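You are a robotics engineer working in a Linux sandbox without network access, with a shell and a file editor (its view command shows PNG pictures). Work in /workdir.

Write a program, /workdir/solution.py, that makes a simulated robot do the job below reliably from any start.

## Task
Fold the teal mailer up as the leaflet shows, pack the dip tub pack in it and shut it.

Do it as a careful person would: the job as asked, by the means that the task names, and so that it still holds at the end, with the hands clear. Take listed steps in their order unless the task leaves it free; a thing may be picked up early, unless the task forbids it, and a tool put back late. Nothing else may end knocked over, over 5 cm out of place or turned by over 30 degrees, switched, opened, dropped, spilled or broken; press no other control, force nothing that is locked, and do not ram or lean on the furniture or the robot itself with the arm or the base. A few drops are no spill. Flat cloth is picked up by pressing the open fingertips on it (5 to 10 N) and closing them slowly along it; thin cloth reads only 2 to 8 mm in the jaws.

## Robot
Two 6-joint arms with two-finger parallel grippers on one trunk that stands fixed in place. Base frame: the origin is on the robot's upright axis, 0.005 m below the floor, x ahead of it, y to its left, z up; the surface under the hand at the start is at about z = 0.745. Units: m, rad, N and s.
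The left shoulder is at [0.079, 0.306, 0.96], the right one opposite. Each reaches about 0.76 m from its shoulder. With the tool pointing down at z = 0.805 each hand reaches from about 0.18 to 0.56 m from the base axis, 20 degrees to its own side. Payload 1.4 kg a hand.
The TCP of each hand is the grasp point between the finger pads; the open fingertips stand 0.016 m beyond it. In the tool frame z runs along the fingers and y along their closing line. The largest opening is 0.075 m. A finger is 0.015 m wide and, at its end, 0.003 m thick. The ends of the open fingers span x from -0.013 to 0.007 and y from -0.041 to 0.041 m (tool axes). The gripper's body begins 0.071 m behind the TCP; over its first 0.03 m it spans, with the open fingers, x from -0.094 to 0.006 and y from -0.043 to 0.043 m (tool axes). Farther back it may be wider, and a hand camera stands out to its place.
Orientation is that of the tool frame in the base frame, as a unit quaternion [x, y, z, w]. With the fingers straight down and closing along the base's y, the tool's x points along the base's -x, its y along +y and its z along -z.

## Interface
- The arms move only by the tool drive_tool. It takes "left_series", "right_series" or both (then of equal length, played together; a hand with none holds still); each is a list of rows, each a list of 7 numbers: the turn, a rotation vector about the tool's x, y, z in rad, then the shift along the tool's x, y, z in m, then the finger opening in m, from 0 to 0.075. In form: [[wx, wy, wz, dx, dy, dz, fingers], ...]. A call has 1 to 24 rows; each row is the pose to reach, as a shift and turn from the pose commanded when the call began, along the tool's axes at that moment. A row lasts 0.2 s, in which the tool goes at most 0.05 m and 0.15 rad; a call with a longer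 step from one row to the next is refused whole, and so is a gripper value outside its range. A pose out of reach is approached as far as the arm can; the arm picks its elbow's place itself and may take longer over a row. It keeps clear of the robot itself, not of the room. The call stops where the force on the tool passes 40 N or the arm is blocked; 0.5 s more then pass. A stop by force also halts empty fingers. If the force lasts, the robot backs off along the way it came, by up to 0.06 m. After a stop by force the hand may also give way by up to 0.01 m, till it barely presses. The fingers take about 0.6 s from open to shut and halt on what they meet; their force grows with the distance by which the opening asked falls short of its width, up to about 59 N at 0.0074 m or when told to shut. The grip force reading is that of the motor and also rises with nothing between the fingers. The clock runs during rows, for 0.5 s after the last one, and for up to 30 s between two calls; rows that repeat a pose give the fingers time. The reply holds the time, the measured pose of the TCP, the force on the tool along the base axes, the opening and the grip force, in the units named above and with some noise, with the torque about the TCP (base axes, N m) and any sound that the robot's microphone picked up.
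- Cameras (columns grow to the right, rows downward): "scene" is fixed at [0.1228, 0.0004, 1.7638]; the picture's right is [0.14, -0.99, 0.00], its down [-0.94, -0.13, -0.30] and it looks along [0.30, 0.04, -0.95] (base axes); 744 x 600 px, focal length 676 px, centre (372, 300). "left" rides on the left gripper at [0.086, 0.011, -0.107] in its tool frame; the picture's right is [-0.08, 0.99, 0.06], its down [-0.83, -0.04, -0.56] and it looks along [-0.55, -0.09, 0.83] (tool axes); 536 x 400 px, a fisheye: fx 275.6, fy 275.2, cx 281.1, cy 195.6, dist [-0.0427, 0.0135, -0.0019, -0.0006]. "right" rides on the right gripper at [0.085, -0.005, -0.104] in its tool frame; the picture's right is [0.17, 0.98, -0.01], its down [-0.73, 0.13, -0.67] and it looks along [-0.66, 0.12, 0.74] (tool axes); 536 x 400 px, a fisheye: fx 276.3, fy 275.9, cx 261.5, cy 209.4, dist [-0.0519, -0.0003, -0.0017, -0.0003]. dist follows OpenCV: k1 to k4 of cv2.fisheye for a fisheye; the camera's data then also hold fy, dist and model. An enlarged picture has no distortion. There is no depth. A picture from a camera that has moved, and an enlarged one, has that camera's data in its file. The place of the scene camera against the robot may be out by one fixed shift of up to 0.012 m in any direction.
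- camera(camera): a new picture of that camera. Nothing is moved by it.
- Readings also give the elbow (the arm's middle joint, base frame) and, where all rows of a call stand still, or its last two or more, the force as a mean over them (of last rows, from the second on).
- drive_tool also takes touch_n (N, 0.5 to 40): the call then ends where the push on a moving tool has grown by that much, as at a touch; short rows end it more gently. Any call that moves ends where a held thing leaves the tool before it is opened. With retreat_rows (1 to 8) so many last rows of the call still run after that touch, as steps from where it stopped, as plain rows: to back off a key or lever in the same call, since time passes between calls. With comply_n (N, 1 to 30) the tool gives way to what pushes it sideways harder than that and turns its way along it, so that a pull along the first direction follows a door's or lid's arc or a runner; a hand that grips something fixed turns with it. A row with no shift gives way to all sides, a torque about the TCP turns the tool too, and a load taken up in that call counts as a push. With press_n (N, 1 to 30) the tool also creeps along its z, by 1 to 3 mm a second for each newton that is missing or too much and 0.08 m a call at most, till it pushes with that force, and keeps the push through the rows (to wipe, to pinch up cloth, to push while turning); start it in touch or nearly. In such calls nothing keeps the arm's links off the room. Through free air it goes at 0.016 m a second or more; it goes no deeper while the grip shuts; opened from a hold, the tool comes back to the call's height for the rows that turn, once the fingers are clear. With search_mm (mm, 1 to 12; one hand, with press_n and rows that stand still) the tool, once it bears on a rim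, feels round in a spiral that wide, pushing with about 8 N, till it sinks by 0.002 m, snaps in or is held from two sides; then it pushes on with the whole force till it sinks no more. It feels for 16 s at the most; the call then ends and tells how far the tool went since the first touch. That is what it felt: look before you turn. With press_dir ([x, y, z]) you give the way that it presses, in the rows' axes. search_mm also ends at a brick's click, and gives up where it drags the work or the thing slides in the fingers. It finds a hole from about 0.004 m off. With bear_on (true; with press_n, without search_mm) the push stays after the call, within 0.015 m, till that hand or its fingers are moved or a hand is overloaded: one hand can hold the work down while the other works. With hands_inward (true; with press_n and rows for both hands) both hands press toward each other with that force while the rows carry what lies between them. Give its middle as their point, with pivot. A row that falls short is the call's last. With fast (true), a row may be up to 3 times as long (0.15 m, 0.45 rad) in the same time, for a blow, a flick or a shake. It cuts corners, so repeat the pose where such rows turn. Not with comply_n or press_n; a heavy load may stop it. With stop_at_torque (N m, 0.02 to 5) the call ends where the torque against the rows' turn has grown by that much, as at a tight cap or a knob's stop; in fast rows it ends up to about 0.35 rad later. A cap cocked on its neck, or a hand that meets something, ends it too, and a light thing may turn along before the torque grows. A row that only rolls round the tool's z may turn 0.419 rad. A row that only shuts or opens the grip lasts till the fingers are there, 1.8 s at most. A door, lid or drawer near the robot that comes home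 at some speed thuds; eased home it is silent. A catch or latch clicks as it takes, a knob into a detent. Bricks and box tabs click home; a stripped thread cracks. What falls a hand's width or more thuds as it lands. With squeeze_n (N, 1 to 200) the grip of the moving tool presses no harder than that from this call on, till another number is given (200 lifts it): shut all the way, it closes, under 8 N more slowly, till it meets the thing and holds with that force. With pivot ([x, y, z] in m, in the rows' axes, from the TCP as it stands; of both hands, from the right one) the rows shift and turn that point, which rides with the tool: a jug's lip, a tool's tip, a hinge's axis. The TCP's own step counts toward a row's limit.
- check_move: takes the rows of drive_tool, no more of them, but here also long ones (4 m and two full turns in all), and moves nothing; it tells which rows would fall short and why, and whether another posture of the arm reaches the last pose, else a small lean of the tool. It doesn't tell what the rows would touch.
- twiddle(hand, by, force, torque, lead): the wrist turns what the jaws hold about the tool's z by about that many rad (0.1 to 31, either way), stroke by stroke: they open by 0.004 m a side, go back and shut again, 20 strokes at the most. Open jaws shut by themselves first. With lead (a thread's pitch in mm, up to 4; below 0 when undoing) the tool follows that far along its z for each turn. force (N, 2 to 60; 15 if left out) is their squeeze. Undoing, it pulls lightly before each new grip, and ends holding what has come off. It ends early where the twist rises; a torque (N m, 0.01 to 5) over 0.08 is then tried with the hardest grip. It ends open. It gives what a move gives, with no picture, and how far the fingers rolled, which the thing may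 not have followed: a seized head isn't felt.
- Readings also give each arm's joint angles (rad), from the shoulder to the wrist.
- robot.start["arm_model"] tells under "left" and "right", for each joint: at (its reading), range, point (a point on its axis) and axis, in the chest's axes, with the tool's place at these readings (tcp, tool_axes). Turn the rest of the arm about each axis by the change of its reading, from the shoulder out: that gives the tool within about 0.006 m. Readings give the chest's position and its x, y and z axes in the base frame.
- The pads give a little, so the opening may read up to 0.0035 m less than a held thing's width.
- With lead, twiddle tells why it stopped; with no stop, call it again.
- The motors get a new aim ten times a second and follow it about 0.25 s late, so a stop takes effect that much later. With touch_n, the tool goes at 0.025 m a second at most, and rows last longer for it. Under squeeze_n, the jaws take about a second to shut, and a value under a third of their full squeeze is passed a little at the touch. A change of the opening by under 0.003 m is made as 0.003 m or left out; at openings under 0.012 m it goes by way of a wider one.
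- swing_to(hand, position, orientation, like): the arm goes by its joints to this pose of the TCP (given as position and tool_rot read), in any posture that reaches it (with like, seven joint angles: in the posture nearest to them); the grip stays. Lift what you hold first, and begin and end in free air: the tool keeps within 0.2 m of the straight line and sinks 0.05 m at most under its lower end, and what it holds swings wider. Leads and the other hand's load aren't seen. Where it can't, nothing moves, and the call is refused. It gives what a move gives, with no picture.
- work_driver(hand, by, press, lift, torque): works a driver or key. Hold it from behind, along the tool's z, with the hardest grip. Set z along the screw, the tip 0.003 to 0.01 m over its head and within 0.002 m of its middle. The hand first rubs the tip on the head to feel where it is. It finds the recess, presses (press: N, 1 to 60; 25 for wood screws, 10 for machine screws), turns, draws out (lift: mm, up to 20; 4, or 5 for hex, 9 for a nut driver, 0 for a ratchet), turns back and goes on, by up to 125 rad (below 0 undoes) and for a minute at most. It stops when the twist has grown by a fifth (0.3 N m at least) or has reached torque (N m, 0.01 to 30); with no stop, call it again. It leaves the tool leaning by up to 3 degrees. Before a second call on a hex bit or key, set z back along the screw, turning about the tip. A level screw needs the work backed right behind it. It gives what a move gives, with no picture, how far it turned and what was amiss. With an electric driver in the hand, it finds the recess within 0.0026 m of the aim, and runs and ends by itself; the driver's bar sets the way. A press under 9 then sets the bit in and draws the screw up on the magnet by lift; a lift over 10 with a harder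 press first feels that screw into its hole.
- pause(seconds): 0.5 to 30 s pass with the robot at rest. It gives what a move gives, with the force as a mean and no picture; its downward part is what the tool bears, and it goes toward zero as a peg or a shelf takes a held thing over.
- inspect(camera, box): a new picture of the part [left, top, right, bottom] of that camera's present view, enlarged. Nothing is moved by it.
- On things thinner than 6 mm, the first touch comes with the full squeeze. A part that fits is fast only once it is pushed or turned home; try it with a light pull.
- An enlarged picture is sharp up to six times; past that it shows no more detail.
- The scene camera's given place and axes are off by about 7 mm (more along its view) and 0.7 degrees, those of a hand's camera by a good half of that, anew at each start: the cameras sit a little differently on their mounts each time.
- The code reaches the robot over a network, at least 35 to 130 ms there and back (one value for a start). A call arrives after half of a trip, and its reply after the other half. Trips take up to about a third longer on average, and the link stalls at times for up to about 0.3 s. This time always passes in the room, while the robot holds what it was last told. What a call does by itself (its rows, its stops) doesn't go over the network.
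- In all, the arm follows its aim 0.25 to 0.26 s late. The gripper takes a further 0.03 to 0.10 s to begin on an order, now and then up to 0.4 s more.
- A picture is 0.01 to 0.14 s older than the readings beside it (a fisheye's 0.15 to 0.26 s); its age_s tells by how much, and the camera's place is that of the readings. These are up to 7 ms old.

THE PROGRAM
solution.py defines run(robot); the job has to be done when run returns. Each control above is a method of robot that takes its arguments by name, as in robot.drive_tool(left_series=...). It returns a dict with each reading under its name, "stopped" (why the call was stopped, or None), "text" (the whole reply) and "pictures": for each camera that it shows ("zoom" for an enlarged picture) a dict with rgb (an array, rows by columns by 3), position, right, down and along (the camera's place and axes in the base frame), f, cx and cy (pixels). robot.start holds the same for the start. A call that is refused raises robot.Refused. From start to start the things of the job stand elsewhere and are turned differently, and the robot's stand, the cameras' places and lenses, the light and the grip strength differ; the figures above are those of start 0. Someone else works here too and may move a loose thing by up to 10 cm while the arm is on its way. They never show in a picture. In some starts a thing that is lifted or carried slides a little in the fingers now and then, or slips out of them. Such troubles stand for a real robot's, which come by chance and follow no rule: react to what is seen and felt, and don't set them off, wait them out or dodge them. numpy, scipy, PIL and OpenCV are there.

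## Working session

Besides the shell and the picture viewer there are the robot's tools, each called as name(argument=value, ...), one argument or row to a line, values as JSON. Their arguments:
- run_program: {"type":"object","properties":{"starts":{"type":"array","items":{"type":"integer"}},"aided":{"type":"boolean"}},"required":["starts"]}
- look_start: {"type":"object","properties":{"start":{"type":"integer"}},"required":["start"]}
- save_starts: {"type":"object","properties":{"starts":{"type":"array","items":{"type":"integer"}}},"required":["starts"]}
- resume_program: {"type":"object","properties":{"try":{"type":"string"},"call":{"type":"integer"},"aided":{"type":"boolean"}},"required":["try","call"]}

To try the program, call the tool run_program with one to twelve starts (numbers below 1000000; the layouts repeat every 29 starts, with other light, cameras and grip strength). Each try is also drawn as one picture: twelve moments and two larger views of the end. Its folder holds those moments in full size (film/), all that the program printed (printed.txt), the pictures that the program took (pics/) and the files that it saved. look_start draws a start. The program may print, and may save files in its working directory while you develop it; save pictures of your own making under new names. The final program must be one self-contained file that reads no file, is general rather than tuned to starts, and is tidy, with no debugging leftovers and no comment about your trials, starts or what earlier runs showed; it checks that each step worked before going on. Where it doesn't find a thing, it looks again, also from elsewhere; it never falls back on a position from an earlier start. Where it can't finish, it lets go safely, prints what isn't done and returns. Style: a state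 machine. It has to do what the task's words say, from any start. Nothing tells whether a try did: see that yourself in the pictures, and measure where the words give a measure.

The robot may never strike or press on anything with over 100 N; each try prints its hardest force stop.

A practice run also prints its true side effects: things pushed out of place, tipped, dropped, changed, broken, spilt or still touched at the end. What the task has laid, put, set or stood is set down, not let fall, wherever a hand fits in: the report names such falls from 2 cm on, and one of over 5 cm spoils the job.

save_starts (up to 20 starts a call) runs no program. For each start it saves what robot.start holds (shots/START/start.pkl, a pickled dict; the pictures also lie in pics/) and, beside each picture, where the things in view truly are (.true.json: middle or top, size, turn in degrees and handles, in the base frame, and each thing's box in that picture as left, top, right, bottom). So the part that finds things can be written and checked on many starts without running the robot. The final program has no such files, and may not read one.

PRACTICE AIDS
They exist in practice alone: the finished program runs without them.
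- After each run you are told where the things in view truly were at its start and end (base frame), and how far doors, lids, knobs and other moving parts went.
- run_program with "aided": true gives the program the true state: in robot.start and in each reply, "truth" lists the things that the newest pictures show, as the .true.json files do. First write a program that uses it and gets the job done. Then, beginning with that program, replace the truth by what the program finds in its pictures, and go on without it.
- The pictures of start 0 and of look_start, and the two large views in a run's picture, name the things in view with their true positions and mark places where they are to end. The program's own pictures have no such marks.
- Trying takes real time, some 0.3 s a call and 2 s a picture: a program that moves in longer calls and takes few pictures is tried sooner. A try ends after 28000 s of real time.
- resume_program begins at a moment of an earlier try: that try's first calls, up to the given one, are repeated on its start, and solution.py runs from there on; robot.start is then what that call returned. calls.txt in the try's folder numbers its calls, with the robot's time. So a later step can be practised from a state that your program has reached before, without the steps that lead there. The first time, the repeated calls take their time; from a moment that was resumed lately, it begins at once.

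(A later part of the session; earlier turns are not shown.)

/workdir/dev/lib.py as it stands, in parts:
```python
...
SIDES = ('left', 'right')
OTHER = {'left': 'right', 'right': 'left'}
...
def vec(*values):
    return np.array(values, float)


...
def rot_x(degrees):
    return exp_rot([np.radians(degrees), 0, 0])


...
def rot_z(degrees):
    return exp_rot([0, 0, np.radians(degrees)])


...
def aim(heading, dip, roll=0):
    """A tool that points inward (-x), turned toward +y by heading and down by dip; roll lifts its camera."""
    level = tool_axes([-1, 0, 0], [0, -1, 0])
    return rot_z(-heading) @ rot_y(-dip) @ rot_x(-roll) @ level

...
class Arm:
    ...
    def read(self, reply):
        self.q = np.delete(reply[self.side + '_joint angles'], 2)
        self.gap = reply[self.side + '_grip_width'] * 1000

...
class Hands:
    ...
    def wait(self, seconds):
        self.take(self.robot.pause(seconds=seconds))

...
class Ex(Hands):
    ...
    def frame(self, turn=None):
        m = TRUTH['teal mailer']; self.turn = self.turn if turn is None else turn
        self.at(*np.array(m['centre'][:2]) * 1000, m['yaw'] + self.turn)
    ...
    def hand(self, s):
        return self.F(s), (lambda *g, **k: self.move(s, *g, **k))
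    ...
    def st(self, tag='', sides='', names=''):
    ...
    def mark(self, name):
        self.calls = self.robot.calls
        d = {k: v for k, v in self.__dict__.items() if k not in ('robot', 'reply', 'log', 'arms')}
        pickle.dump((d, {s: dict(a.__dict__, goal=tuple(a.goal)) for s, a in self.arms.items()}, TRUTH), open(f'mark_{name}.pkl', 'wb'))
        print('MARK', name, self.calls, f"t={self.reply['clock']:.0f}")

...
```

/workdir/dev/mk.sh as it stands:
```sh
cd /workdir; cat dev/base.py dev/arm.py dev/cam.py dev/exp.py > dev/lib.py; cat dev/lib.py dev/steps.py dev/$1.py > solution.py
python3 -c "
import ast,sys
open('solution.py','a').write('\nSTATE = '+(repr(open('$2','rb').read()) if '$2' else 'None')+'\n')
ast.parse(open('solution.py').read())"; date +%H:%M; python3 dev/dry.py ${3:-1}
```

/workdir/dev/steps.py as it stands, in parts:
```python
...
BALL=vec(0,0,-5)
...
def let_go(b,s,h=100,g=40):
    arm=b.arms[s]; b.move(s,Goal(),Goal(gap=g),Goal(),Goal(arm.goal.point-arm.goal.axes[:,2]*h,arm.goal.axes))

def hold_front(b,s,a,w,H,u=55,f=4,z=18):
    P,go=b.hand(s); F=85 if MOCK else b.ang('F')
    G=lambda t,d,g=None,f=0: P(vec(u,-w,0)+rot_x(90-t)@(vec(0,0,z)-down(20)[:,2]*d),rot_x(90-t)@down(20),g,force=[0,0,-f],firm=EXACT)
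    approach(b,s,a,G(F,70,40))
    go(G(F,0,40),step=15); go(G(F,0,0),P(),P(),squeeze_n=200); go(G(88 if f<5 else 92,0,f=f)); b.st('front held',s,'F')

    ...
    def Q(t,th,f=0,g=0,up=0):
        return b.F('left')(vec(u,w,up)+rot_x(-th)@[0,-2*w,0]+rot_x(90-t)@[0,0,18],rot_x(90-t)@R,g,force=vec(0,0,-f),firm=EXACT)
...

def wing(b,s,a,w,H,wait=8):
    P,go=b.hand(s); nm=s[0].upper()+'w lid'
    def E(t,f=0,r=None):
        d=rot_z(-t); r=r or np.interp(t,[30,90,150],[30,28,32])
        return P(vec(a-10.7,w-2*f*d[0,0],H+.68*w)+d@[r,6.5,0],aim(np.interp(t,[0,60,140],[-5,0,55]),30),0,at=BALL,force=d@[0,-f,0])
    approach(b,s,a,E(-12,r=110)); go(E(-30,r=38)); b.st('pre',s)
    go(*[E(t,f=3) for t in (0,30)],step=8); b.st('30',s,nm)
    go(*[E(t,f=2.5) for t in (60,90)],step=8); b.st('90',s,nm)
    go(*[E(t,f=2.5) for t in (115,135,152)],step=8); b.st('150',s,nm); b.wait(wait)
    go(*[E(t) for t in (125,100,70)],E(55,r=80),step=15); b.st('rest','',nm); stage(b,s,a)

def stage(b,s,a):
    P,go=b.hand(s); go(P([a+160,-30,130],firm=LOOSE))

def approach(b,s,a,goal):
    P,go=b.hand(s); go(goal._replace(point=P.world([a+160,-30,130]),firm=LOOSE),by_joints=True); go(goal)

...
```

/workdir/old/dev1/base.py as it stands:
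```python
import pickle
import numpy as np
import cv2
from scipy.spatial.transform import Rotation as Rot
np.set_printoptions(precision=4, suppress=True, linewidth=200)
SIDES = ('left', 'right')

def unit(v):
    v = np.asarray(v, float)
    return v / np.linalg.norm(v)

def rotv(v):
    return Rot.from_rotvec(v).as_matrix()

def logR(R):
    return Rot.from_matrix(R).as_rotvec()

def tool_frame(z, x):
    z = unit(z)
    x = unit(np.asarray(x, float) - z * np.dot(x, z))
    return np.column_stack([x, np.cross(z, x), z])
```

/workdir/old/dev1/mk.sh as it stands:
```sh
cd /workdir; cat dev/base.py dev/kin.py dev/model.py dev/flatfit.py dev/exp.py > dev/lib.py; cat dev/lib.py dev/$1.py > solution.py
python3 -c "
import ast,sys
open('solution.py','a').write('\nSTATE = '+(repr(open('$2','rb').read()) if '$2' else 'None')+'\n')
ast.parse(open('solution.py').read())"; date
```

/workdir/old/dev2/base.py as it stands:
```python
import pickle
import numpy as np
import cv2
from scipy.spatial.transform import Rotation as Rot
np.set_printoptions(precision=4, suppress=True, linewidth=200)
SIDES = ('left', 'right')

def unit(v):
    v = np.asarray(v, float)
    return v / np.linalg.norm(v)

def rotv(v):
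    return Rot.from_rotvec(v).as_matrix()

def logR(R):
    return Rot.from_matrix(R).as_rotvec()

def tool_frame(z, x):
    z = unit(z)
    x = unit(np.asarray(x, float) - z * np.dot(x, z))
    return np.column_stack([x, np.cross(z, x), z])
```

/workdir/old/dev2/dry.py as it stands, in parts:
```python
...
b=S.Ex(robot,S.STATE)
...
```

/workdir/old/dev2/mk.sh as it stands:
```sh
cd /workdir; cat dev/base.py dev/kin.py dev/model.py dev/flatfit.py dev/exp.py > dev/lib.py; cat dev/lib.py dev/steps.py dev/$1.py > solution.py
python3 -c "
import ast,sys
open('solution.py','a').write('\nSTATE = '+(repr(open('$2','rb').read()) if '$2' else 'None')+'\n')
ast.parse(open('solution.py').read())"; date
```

resume_program(
  try="069_start1",
  call=292,
  aided=true,
)

```text
start 1: the program ran to its end; ended at 536 s after 68 calls; force stops 0; side effects: none; picture: runs/073_start1/film.png
truly, at the start (base frame, m): teal mailer middle [0.304, 0.076, 0.737], turned -93.0 degrees; dip tub pack middle [0.604, -0.197, 0.756], turned 151.0 degrees; teal mailer inside top [0.308, 0.076, 0.738], turned -93.0 degrees; teal mailer left outer wall middle [0.311, 0.199, 0.737], turned to -0.0 degrees (shut 90.0, open 0.0); teal mailer left front ear middle [0.234, 0.195, 0.737], turned to -0.0 degrees (shut 90.0, open 0.0); teal mailer left wall top middle [0.313, 0.229, 0.737], turned to 0.0 degrees (shut 90.0, open 0.0); teal mailer left back ear middle [0.387, 0.187, 0.737], turned to 0.0 degrees (shut 90.0, open 0.0); teal mailer left inner wall middle [0.314, 0.259, 0.737], turned to 0.0 degrees (shut 90.0, open 0.0); teal mailer front wall middle [0.227, 0.08, 0.737], turned to -0.0 degrees (shut 90.0, open 0.0); teal mailer back wall middle [0.382, 0.072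, 0.737], turned to -0.0 degrees (shut 90.0, open 0.0); teal mailer left lid wing middle [0.465, 0.171, 0.737], turned to 0.0 degrees (shut 90.0, open 0.0); teal mailer lid middle [0.459, 0.068, 0.737], turned to -0.0 degrees (shut 90.0, open 0.0); teal mailer right outer wall middle [0.298, -0.047, 0.737], turned to -0.0 degrees (shut 90.0, open 0.0); teal mailer right front ear middle [0.221, -0.035, 0.737], turned to -0.0 degrees (shut 90.0, open 0.0); teal mailer right back ear middle [0.375, -0.043, 0.737], turned to 0.0 degrees (shut 90.0, open 0.0); teal mailer right wall top middle [0.296, -0.077, 0.737], turned to 0.0 degrees (shut 90.0, open 0.0)
truly, at the end (base frame, m): teal mailer middle [0.408, -0.003, 0.737], turned -91.0 degrees; dip tub pack middle [0.409, -0.002, 0.759], turned -92.0 degrees; teal mailer inside top [0.412, -0.003, 0.738], turned -91.0 degrees; teal mailer right lid wing middle [0.444, -0.099, 0.841], turned to 58.0 degrees (shut 90.0, open 0.0); teal mailer left lid wing middle [0.445, 0.091, 0.841], turned to 59.8 degrees (shut 90.0, open 0.0); teal mailer right wall top middle [0.407, -0.096, 0.792], turned to 80.0 degrees (shut 90.0, open 0.0); teal mailer left wall top middle [0.409, 0.089, 0.792], turned to 79.7 degrees (shut 90.0, open 0.0); teal mailer right outer wall middle [0.407, -0.1, 0.764], turned to 89.6 degrees (shut 90.0, open 0.0); teal mailer left outer wall middle [0.409, 0.093, 0.764], turned to 89.6 degrees (shut 90.0, open 0.0); teal mailer left front ear middle [0.381, 0.09, 0.762], turned to 89.5 degrees (shut 90.0, open 0.0); teal mailer right inner wall middle [0.407, -0.092, 0.766], turned to 99.2 degrees (shut 90.0, open 0.0); teal mailer left inner wall middle [0.409, 0.086, 0.766], turned to 99.4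 degrees (shut 90.0, open 0.0); teal mailer tuck flap middle [0.463, -0.004, 0.913], turned to 0.7 degrees (shut 90.0, open 0.0); teal mailer lid middle [0.461, -0.004, 0.841], turned to -0.9 degrees (shut 90.0, open 0.0); teal mailer front wall middle [0.357, -0.003, 0.764], turned to 91.1 degrees (shut 90.0, open 0.0); teal mailer back wall middle [0.459, -0.004, 0.764], turned to 89.4 degrees (shut 90.0, open 0.0)
truly, parts that move: teal mailer left outer wall turns from 90 (shut) to 0 (open) degrees: -0 at the start, -0 to 89.6 on the way, 89.6 at the end; teal mailer left front ear turns from 90 (shut) to 0 (open) degrees: -0 at the start, -0 to 89.5 on the way, 89.5 at the end; teal mailer left wall top turns from 90 (shut) to 0 (open) degrees: 0 at the start, 0 to 79.7 on the way, 79.7 at the end; teal mailer left back ear turns from 90 (shut) to 0 (open) degrees: 0 at the start, 0 to 0 on the way, 0 at the end; teal mailer left inner wall turns from 90 (shut) to 0 (open) degrees: 0 at the start, 0 to 99.4 on the way, 99.4 at the end; teal mailer front wall turns from 90 (shut) to 0 (open) degrees: -0 at the start, -0 to 91.4 on the way, 91.1 at the end; teal mailer back wall turns from 90 (shut) to 0 (open) degrees: -0 at the start, -0 to 91.4 on the way, 89.4 at the end; teal mailer left lid wing turns from 90 (shut) to 0 (open) degrees: 0 at the start, -1.3 to 126.3 on the way, 59.8 at the end
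front held l[37 -52 25] e[2 -1 -3] F[0 0 -13] g2.3 m[0 -1 0]-90 F=91 
pre r[113 74 88] e[-2 -2 -1] F[1 1 1] m[0 0 0]-90 B=89 
30 r[113 31 87] e[-2 -5 -2] F[-1 -2 1] m[0 0 0]-90 B=91 lid=6 Rw=40 
90 r[89 10 87] e[-3 -14 -2] F[-3 3 0] m[0 0 0]-90 B=88 lid=-3 Rw=76 
150 r[53 27 88] e[-7 -8 -1] F[0 4 0] m[0 1 0]-90 lid=-8 Rw=123 
rest m[-1 3 0]-89 lid=-1 Rw=58 
MARK lheld 323 t=481
front held r[38 -49 26] e[3 1 -2] F[0 0 -13] g2.5 m[0 3 0]-90 F=91 
pre l[113 73 86] e[-2 -3 -3] F[1 0 2] m[0 0 0]-90 
30 l[112 34 87] e[-2 -3 -1] F[-1 -2 1] m[-1 -2 0]-89 B=91 Lw=32 lid=6 
90 l[90 11 84] e[-2 -12 -5] F[-3 2 0] m[0 -1 0]-90 B=88 Lw=76 lid=-3 
150 l[57 27 84] e[-3 -8 -5] F[-2 4 -1] m[0 0 0]-90 Lw=126 lid=-6 
rest m[1 2 0]-91 Lw=60 lid=-1 
MARK rheld 356 t=531
MARK wings 360 t=536
```

```bash
cd /workdir
python3 - <<'E'
s=open('/workdir/dev/steps.py').read()
i=s.index("def wing(b"); j=s.index("def stage(b")
s=s[:i]+'''def wing(b,s,a,w,H,wait=8):
    P,go=b.hand(s); nm=s[0].upper()+'w lid'
    def E(t,f=0,r=None):
        d=rot_z(-t); r=r or np.interp(t,[20,90,150],[30,22,30])
        return P(vec(a-10.7,w-1.5*f*d[0,0],H+w*np.interp(t,[20,80],[.74,.85]))+d@[r,6.5,0],aim(np.interp(t,[0,60,140],[-5,0,50]),30),0,at=BALL,force=d@[0,-f,0])
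    approach(b,s,a,E(-12,r=110)); go(E(-30,r=38))
    go(*[E(t,f=1.5) for t in (0,30)],step=8); b.st('30',s,nm)
    go(*[E(t,f=1.5) for t in (60,90)],step=8); b.st('90',s,nm)
    go(*[E(t,f=2) for t in (115,140,160)],step=8); b.st('150',s,nm); b.wait(wait)
    go(*[E(t) for t in (125,100,70)],E(55,r=80),step=15); b.st('rest','',nm); stage(b,s,a)

'''+s[j:]
s+='''
def tuck(b,s,a,w,H):
    o=OTHER[s]; P,go=b.hand(s); Q,goo=b.hand(o); l=2*w-3; nm='lid flap Lw Rw'
    S=lambda u,v: Q([u,w+v,30],aim(-20,35),0,at=BALL)
    approach(b,o,a,S(a+50,45)); goo(S(30,14),S(25,7)); b.st('stop',o)
    def T(psi,phi,dip,r=24,f=0,down=0):
        d=rot_x(psi+phi)
        return P(vec(0,w,H)+rot_x(psi)@[0,0,l]+d@[0,6.5,r],aim(55,dip),0,at=BALL,force=d@[0,-f,0]+rot_x(psi)@[0,-down,0])
    return T,nm
'''
open('/workdir/dev/steps.py','w').write(s)
E
cat > dev/e20.py <<'E'
def main(b, a, w, H):
    d=a,w,H; b.frame(); stage(b,'right',a)
    for s in SIDES:
        hold_front(b,s,*d,u=35,f=14,z=28); b.frame(); wing(b,OTHER[s],*d); b.mark(s[0]+'held'); let_go(b,s,60,30); stage(b,s,a); b.frame()
    b.mark('wings')
E
sh dev/mk.sh e20 runs/069_start1/mark_pack.pkl
```

```text
11:24
dry ok
```

resume_program(
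  try="069_start1",
  call=292,
  aided=true,
)

```text
start 1: the program ran to its end; ended at 536 s after 68 calls; force stops 0; side effects: none; picture: runs/074_start1/film.png
truly, at the start (base frame, m): teal mailer middle [0.304, 0.076, 0.737], turned -93.0 degrees; dip tub pack middle [0.604, -0.197, 0.756], turned 151.0 degrees; teal mailer inside top [0.308, 0.076, 0.738], turned -93.0 degrees; teal mailer left outer wall middle [0.311, 0.199, 0.737], turned to -0.0 degrees (shut 90.0, open 0.0); teal mailer left front ear middle [0.234, 0.195, 0.737], turned to -0.0 degrees (shut 90.0, open 0.0); teal mailer left wall top middle [0.313, 0.229, 0.737], turned to 0.0 degrees (shut 90.0, open 0.0); teal mailer left back ear middle [0.387, 0.187, 0.737], turned to 0.0 degrees (shut 90.0, open 0.0); teal mailer left inner wall middle [0.314, 0.259, 0.737], turned to 0.0 degrees (shut 90.0, open 0.0); teal mailer front wall middle [0.227, 0.08, 0.737], turned to -0.0 degrees (shut 90.0, open 0.0); teal mailer back wall middle [0.382, 0.072, 0.737], turned to -0.0 degrees (shut 90.0, open 0.0); teal mailer left lid wing middle [0.465, 0.171, 0.737], turned to 0.0 degrees (shut 90.0, open 0.0); teal mailer lid middle [0.459, 0.068, 0.737], turned to -0.0 degrees (shut 90.0, open 0.0); teal mailer right outer wall middle [0.298, -0.047, 0.737], turned to -0.0 degrees (shut 90.0, open 0.0); teal mailer right front ear middle [0.221, -0.035, 0.737], turned to -0.0 degrees (shut 90.0, open 0.0); teal mailer right back ear middle [0.375, -0.043, 0.737], turned to 0.0 degrees (shut 90.0, open 0.0); teal mailer right wall top middle [0.296, -0.077, 0.737], turned to 0.0 degrees (shut 90.0, open 0.0)
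truly, at the end (base frame, m): teal mailer middle [0.406, -0.006, 0.737], turned -90.0 degrees; dip tub pack middle [0.409, -0.004, 0.759], turned -92.0 degrees; teal mailer inside top [0.41, -0.006, 0.738], turned -90.0 degrees; teal mailer right lid wing middle [0.444, -0.107, 0.84], turned to 32.3 degrees (shut 90.0, open 0.0); teal mailer left lid wing middle [0.444, 0.095, 0.84], turned to 32.0 degrees (shut 90.0, open 0.0); teal mailer right wall top middle [0.406, -0.098, 0.792], turned to 80.0 degrees (shut 90.0, open 0.0); teal mailer left wall top middle [0.406, 0.087, 0.792], turned to 79.7 degrees (shut 90.0, open 0.0); teal mailer right outer wall middle [0.406, -0.102, 0.764], turned to 89.6 degrees (shut 90.0, open 0.0); teal mailer right inner wall middle [0.406, -0.095, 0.766], turned to 99.2 degrees (shut 90.0, open 0.0); teal mailer left outer wall middle [0.406, 0.091, 0.764], turned to 89.6 degrees (shut 90.0, open 0.0); teal mailer left front ear middle [0.378, 0.087, 0.762], turned to 89.5 degrees (shut 90.0, open 0.0); teal mailer left inner wall middle [0.406, 0.083, 0.766], turned to 99.4 degrees (shut 90.0, open 0.0); teal mailer tuck flap middle [0.452, -0.006, 0.913], turned to 0.8 degrees (shut 90.0, open 0.0); teal mailer lid middle [0.455, -0.006, 0.841], turned to 1.5 degrees (shut 90.0, open 0.0); teal mailer front wall middle [0.356, -0.006, 0.764], turned to 91.0 degrees (shut 90.0, open 0.0); teal mailer back wall middle [0.457, -0.006, 0.764], turned to 90.7 degrees (shut 90.0, open 0.0)
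truly, parts that move: teal mailer left outer wall turns from 90 (shut) to 0 (open) degrees: -0 at the start, -0 to 89.6 on the way, 89.6 at the end; teal mailer left front ear turns from 90 (shut) to 0 (open) degrees: -0 at the start, -0 to 89.5 on the way, 89.5 at the end; teal mailer left wall top turns from 90 (shut) to 0 (open) degrees: 0 at the start, 0 to 79.7 on the way, 79.7 at the end; teal mailer left back ear turns from 90 (shut) to 0 (open) degrees: 0 at the start, 0 to 0 on the way, 0 at the end; teal mailer left inner wall turns from 90 (shut) to 0 (open) degrees: 0 at the start, 0 to 99.4 on the way, 99.4 at the end; teal mailer front wall turns from 90 (shut) to 0 (open) degrees: -0 at the start, -0 to 91.4 on the way, 91 at the end; teal mailer back wall turns from 90 (shut) to 0 (open) degrees: -0 at the start, -0 to 91.4 on the way, 90.7 at the end; teal mailer left lid wing turns from 90 (shut) to 0 (open) degrees: 0 at the start, -1.3 to 57.9 on the way, 32 at the end
front held l[38 -52 25] e[3 -2 -3] F[0 0 -13] g2.3 m[0 0 0]-90 F=91 
30 r[113 44 94] e[-1 4 1] F[0 -1 0] m[0 0 0]-90 B=91 lid=7 Rw=13 
90 r[95 43 104] e[4 13 6] F[-3 -2 -1] m[0 0 0]-90 lid=10 Rw=21 
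  >> the left forearm leant on something, up to 6 N 
150 r[80 60 104] e[21 22 6] F[-8 3 -3] m[-3 1 0]-89 lid=3 Rw=58 
rest m[-3 1 0]-89 lid=7 Rw=32 
MARK lheld 323 t=481
front held r[38 -50 27] e[3 0 -1] F[0 0 -14] g2.5 m[0 1 0]-89 F=91 lid=0 
30 l[111 45 93] e[-2 5 0] F[1 -2 1] m[0 0 0]-89 Lw=12 lid=7 
90 l[97 42 102] e[5 13 5] F[-4 -1 -1] m[-1 -1 0]-88 Lw=16 lid=9 
150 l[80 58 101] e[20 21 4] F[-6 1 -2] m[5 2 0]-90 Lw=58 lid=3 
rest m[5 1 0]-90 Lw=32 lid=2 
MARK rheld 356 t=531
MARK wings 360 t=536
```

```bash
cd /workdir && ls dev && wc -l dev/*.py
```

```text
arm.py
base.py
cam.py
dry.py
e13.py
e14.py
e15.py
e16.py
e17.py
e18.py
e19.py
e20.py
exp.py
flatfit.py
kin.py
lib.py
mk.sh
model.py
mont.py
ortho.py
reach.py
steps.py
t1.py
t2.py
t3.py
t4.py
t5.py
t6.py
t7.py
t8.py
  261 dev/arm.py
   60 dev/base.py
   37 dev/cam.py
   19 dev/dry.py
   29 dev/e13.py
   12 dev/e14.py
   11 dev/e15.py
   16 dev/e16.py
   10 dev/e17.py
    9 dev/e18.py
    6 dev/e19.py
    5 dev/e20.py
   97 dev/exp.py
   70 dev/flatfit.py
   77 dev/kin.py
  455 dev/lib.py
   50 dev/model.py
   14 dev/mont.py
   17 dev/ortho.py
   15 dev/reach.py
  200 dev/steps.py
   30 dev/t1.py
   35 dev/t2.py
   26 dev/t3.py
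   22 dev/t4.py
   12 dev/t5.py
   39 dev/t6.py
   23 dev/t7.py
   21 dev/t8.py
 1678 total
```

```bash
cd /workdir && cat dev/base.py dev/arm.py
```

```text
import pickle
import re
from collections import namedtuple

import cv2
import numpy as np
from scipy.optimize import least_squares
from scipy.spatial.transform import Rotation
np.set_printoptions(precision=2, suppress=True, linewidth=200)

SIDES = ('left', 'right')
OTHER = {'left': 'right', 'right': 'left'}
SIGN = {'left': -1, 'right': 1}
UP = np.array([0.0, 0.0, 1.0])


def vec(*values):
    return np.array(values, float)


def unit(v):
    return np.asarray(v, float) / (np.linalg.norm(v) + 1e-12)


def skew(a):
    return np.array([[0, -a[2], a[1]], [a[2], 0, -a[0]], [-a[1], a[0], 0]])


def exp_rot(v):
    angle = np.linalg.norm(v) + 1e-12
    K = skew(np.asarray(v) / angle)
    return np.eye(3) + np.sin(angle) * K + (1 - np.cos(angle)) * K @ K


def log_rot(R):
    return Rotation.from_matrix(R).as_rotvec()


def rot_x(degrees):
    return exp_rot([np.radians(degrees), 0, 0])


def rot_y(degrees):
    return exp_rot([0, np.radians(degrees), 0])


def rot_z(degrees):
    return exp_rot([0, 0, np.radians(degrees)])


def tool_axes(z, x):
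    z = unit(z)
    x = unit(np.asarray(x, float) - z * np.dot(x, z))
    return np.column_stack([x, np.cross(z, x), z])


def aim(heading, dip, roll=0):
    """A tool that points inward (-x), turned toward +y by heading and down by dip; roll lifts its camera."""
    level = tool_axes([-1, 0, 0], [0, -1, 0])
    return rot_z(-heading) @ rot_y(-dip) @ rot_x(-roll) @ level

TIP = vec(0, 0, 16)
STIFFNESS = vec(80, 80, 80, 10, 10, 10) * 1000
DROOP = vec(0, -2.5, -2.5, 0, -1, -1.5) / 1000
HULL = vec([-94, 20, -60], [-94, -20, -60], [88, 0, -124], [-94, 45, -116], [-94, -45, -116],
           [6, 45, -87], [6, -45, -87], [6, 45, -116], [6, -45, -116], [-44, 0, -186])
OVER_TABLE = vec(12, 12, 40, 12, 12, 12, 12, 12, 12, 47, 47, 47, 47)
SHELF_EDGE = vec(148, 0, 832)
OFF_BODY = vec(*[49] * 9, *[66] * 4, *[80] * 10)
CARRIED_BY = np.vstack([np.ones((len(HULL), 6)), np.tri(6, k=-1)[3:]])
EXACT, IN_PLANE, LOOSE = vec(600, 600, 600), vec(600, 10, 600), vec(10, 10, 10)
EASY_POSTURE = {'right': vec(0.6, 0.8, 1.3, 0.8, 1.57, 0), 'left': vec(0.6, 0.8, 1.3, 0.8, 1.57, 0)}

Goal = namedtuple('Goal', 'point axes gap force at firm', defaults=(None, None, None, np.zeros(3), None, None))


class Trouble(Exception):
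    """A step did not go as planned."""


class Frame:
    """A place to describe motions from. Its axes may be mirrored, so that one description serves both hands."""

    def __init__(self, origin, axes):
        self.origin, self.axes = np.array(origin, float), np.array(axes, float)

    def world(self, point):
        return self.origin + np.asarray(point, float) @ self.axes.T

    def local(self, point):
        return (point - self.origin) @ self.axes

    def __call__(self, point=None, axes=None, gap=None, force=(0, 0, 0), at=None, firm=None):
        if axes is not None:
            axes = tool_axes(self.axes @ axes[:, 2], self.axes @ axes[:, 0])
        if point is not None:
            point = self.world(point)
            at = np.zeros(3) if at is None else at * vec(1, np.sign(np.linalg.det(self.axes)), 1)
        return Goal(point, axes, gap, self.axes @ force, at, firm)


class Arm:
    def __init__(self, start, side):
        model, self.side = start['arm_model'][side], side
        chest, turn = vec(*start['chest position']) * 1000, np.array(start['chest axes']).T
        joints = {key: np.delete(model[key], 2, 0) for key in ('at', 'range', 'point', 'axis')}
        self.zero = joints['at']
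        self.low, self.high = joints['range'].T
        self.low[1] = max(self.low[1], -0.25)
        self.points = joints['point'] * 1000 @ turn.T + chest
        self.axes = np.array([unit(turn @ axis) for axis in joints['axis']])
        self.tool = Rotation.from_matrix(turn @ np.array(model['tool_axes']).T).as_matrix()
        self.tip = turn @ model['tcp'] * 1000 + chest + self.tool @ TIP
        self.offset, self.caution = np.zeros(6), 0

    def chain(self, q):
        R, shift, points, axes = np.eye(3), np.zeros(3), np.zeros((6, 3)), np.zeros((6, 3))
        for i in range(6):
            points[i], axes[i] = R @ self.points[i] + shift, R @ self.axes[i]
            R = R @ exp_rot(self.axes[i] * (q[i] - self.zero[i]))
            shift = points[i] - R @ self.points[i]
        return R @ self.tip + shift, R @ self.tool, points, axes

    def pose(self, q=None):
        return self.chain(self.q + self.offset if q is None else q)[:2]

    def levers(self, q):
        tip, _, points, axes = self.chain(q)
        return np.cross(axes, tip - points)

    def read(self, reply):
        self.q = np.delete(reply[self.side + '_joint angles'], 2)
        self.gap = reply[self.side + '_grip_width'] * 1000

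    def restart(self, command):
        self.command, self.way = command, np.sign(command - self.q)
        self.goal = Goal(*self.pose(), self.gap, np.zeros(3), np.zeros(3), LOOSE)
        self.row = self.q, self.gap, np.zeros(3)

    def misfit(self, q, goal):
        """How far a posture is from the goal, and how deep in the table, the robot's shelf and the joints' ends."""
        tip, R, points, axes = self.chain(q)
        point = tip + R @ goal.at
        hull = np.vstack([tip + HULL @ R.T, points[3:]])
        moves = np.cross(axes, hull[:, None] - points) * CARRIED_BY[..., None]
        low = np.minimum(hull[:, 2] - self.table - OVER_TABLE, 0)
        aimed = hull + (np.cross(axes, tip - points) @ goal.force / STIFFNESS - self.offset) @ moves
        away = np.vstack([np.maximum(aimed - SHELF_EDGE, 0) * [1, 0, 1], aimed[:len(HULL)] - self.points[1]])
        distance = np.linalg.norm(away, axis=1) + 1e-9
        near = np.minimum(distance - OFF_BODY - self.caution, 0)
        past = q - np.clip(q, self.low + self.offset + 0.09, self.high + self.offset - 0.09)
        errors = np.r_[3 * (point - goal.point), goal.firm * log_rot(goal.axes.T @ R), low, near, 300 * past]
        half = goal.axes @ exp_rot(errors[3:6] / goal.firm / 2)
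        slopes = np.vstack([3 * np.cross(axes, point - points).T, goal.firm[:, None] * (axes @ half).T,
                            moves[..., 2] * (low < 0)[:, None],
                            np.einsum('ijk,ik->ij', np.vstack([moves, moves[:len(HULL)]]), away)
                             * ((near < 0) / distance)[:, None],
                            np.diag(300 * (past != 0))])
        return errors, slopes

    def solve(self, goal, q):
        """The true joint angles that meet a goal best, and what they leave unmet (mm)."""
        errors, slopes = self.misfit(q, goal)
        damping = 30.0
        for _ in range(150):
            step = -np.linalg.solve(slopes.T @ slopes + damping * np.eye(6), slopes.T @ errors)
            if np.abs(step).max() < 1e-4:
                break
            trial = q + step * min(1, 0.3 / np.abs(step).max())
            e, s = self.misfit(trial, goal)
            trial = trial - np.linalg.solve(s.T @ s + 3000 * np.eye(6), s.T @ e)
            e, s = self.misfit(trial, goal)
            if e @ e < errors @ errors:
                q, errors, slopes, damping = trial, e, s, damping / 3
            else:
                damping = damping * 5 + 30
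        return q, np.linalg.norm(errors * np.r_[np.ones(3), goal.firm > 100, np.ones(len(errors) - 6)])

    def slack(self, q):
        return vec(5, 11 + 16 * max(0, np.sin(q[1])), 12, 12, 13, 10) / 1000

    def push(self):
        """The force that the fingertips exert, from how far the joints trail their command."""
        band = self.slack(self.q)
        lag = (self.command - self.q - DROOP) / band - self.way
        return np.linalg.lstsq(self.levers(self.q) / (STIFFNESS * band)[:, None], lag, rcond=None)[0]

    def plan(self, goals, step, by_joints=False):
        """Rows of (joint readings, gap, force) through the goals, and the last goal as it will be met."""
        last, q, rows = self.goal, self.q + self.offset, []
        for goal in goals:
            if goal.axes is not None and goal.firm is None:
                goal = goal._replace(firm=LOOSE)
            goal = wanted = Goal(*[old if new is None else new for old, new in zip(last, goal)])
            begin = q
            end, unmet = self.solve(goal, EASY_POSTURE[self.side] if by_joints else q)
            if unmet > 6:
                raise Trouble(f'the {self.side} hand cannot reach {goal.point.round()}' + f' {end} {unmet:.0f}')
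            goal = goal._replace(axes=self.pose(end)[1])
            note(self, wanted, goal, end)
            turn = log_rot(last.axes.T @ goal.axes)
            swing = np.abs(end - begin)
            count = max(1, np.linalg.norm(goal.point - last.point) / step, np.linalg.norm(turn) / 0.1,
                        np.linalg.norm(goal.force - last.force) / 2.5, abs(goal.gap - last.gap) / 20,
                        by_joints * max(swing[:3].sum() / 0.07, swing.sum() / 0.13))
            for t in np.linspace(0, 1, int(np.ceil(count)) + 1)[1:]:
                between = Goal(*[a + (b - a) * t for a, b in zip(last, goal)])
                between = between._replace(axes=last.axes @ exp_rot(turn * t), firm=np.minimum(last.firm, goal.firm))
                q = begin + (end - begin) * t if by_joints or t == 1 else self.solve(between, q)[0]
                rows.append((q - self.offset, between.gap, between.force))
            last = goal
        return rows, last

    def commands(self, rows, q):
        """Joint commands that lead the soft, sticking joints along the rows, in steps that the robot accepts."""
        last, way, commands = self.command, self.way, []
        for row in rows:
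            wanted, gap, force = row
            change = wanted - q
            moves = (np.abs(change) > 0.002) | (change * way > 0)
            way, q = np.where(moves, np.sign(change), way), np.where(moves, wanted, q)
            command = wanted + DROOP + way * self.slack(q) + self.levers(wanted) @ force / STIFFNESS
            command = np.clip(command, self.low + 0.01, self.high - 0.01)
            (p0, R0), (p1, R1) = self.pose(last), self.pose(command)
            count = int(max(np.linalg.norm(p1 - p0) / 45, np.linalg.norm(log_rot(R0.T @ R1)) / 0.14)) + 1
            commands += [(last + (command - last) * (i + 1) / count, gap, way, row) for i in range(count)]
            last = command
        return commands

    def series(self, commands):
        """The commands as rows for drive_tool."""
        p0, R0 = self.pose(self.command)
        rows = []
        for q, gap, *_ in commands:
            p, R = self.pose(q)
            shift = R0.T @ (p - R @ TIP - p0) + TIP
            rows.append(np.r_[log_rot(R0.T @ R), shift / 1000, np.clip(gap, 0, 75) / 1000].tolist())
        return rows


class Hands:
    def __init__(self, robot, start):
        self.robot = robot
        self.arms = {side: Arm(start, side) for side in SIDES}
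        self.take(robot.start)
        for arm in self.arms.values():
            arm.restart(arm.q)

    def take(self, reply):
        self.reply = reply
        for arm in self.arms.values():
            arm.read(reply)
        heard(self, reply)

    def series(self, commands, numbers):
        return {side + '_series': self.arms[side].series([rows[min(i, len(rows) - 1)] for i in numbers])
                for side, rows in commands.items()}

    def go(self, goals, step=30, by_joints=False, **options):
        """Move one hand or both through their goals, step mm a row."""
        for caution in (0, 8, 16, 28):
            for side in goals:
                self.arms[side].caution = caution
            plans = {side: self.arms[side].plan(path, step, by_joints) for side, path in goals.items()}
            commands = {side: self.arms[side].commands(rows, self.arms[side].q) for side, (rows, _) in plans.items()}
            count = max(map(len, commands.values())) + 1
            samples = np.linspace(0, count - 1, min(count, 24)).round().astype(int)
            text = self.robot.check_move(**self.series(commands, samples))['text']
            if 'short' not in text:
                break
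            print('  CHECK', caution, text[:6] + text[text.find('('):][:80])
        else:
            raise Trouble('the robot is in its own way')
        while count:
            self.take(self.robot.drive_tool(**self.series(commands, range(min(count, 24))), **options))
            stop = self.reply['stopped']
            done = int(re.search(r'row (\d+)|$', stop)[1] or 24) if stop else 24
            count = max(0, count - done)
            for side, rows in commands.items():
                arm = self.arms[side]
                arm.command, _, arm.way, arm.row = rows[:done][-1]
                commands[side] = rows[done:] or rows[-1:]
            if stop and 'left the tool' not in stop:
                for arm in self.arms.values():
                    arm.restart(arm.q)
                raise Trouble('a move was ' + stop)
            if stop:
                print('  STOP', stop[:60])
                for side, arm in self.arms.items():
                    arm.command = arm.q
                    commands[side] = arm.commands([row for *_, row in commands.get(side, [[arm.row]])], arm.row[0])
                count = max(map(len, commands.values())) + 1
        for side, (_, goal) in plans.items():
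            self.arms[side].goal = goal

    def move(self, side, *goals, **options):
        self.go({side: goals}, **options)

    def insist(self, side, limit, times=2):
        """Push on toward the goal with up to limit newtons."""
        arm = self.arms[side]
        for _ in range(times):
            force = arm.push()
            self.move(side, Goal(force=force * min(1, limit / np.linalg.norm(force))))

    def settle(self, side):
        """Accept the place where the hand has come to rest as its goal."""
        arm = self.arms[side]
        tip, R = arm.pose()
        arm.goal = arm.goal._replace(point=tip + R @ arm.goal.at)
        return arm.goal.point

    def wait(self, seconds):
        self.take(self.robot.pause(seconds=seconds))

    def park(self, side):
        arm = self.arms[side]
        position, R = vec(200, -500 * SIGN[side], 980), tool_axes(-UP, [-0.6, SIGN[side], 0])
        self.take(self.robot.swing_to(hand=side, position=(position / 1000).tolist(),
                                      orientation=Rotation.from_matrix(R).as_quat().tolist()))
        arm.restart(arm.solve(Goal(position, R, at=-TIP, firm=EXACT), arm.q)[0])
```

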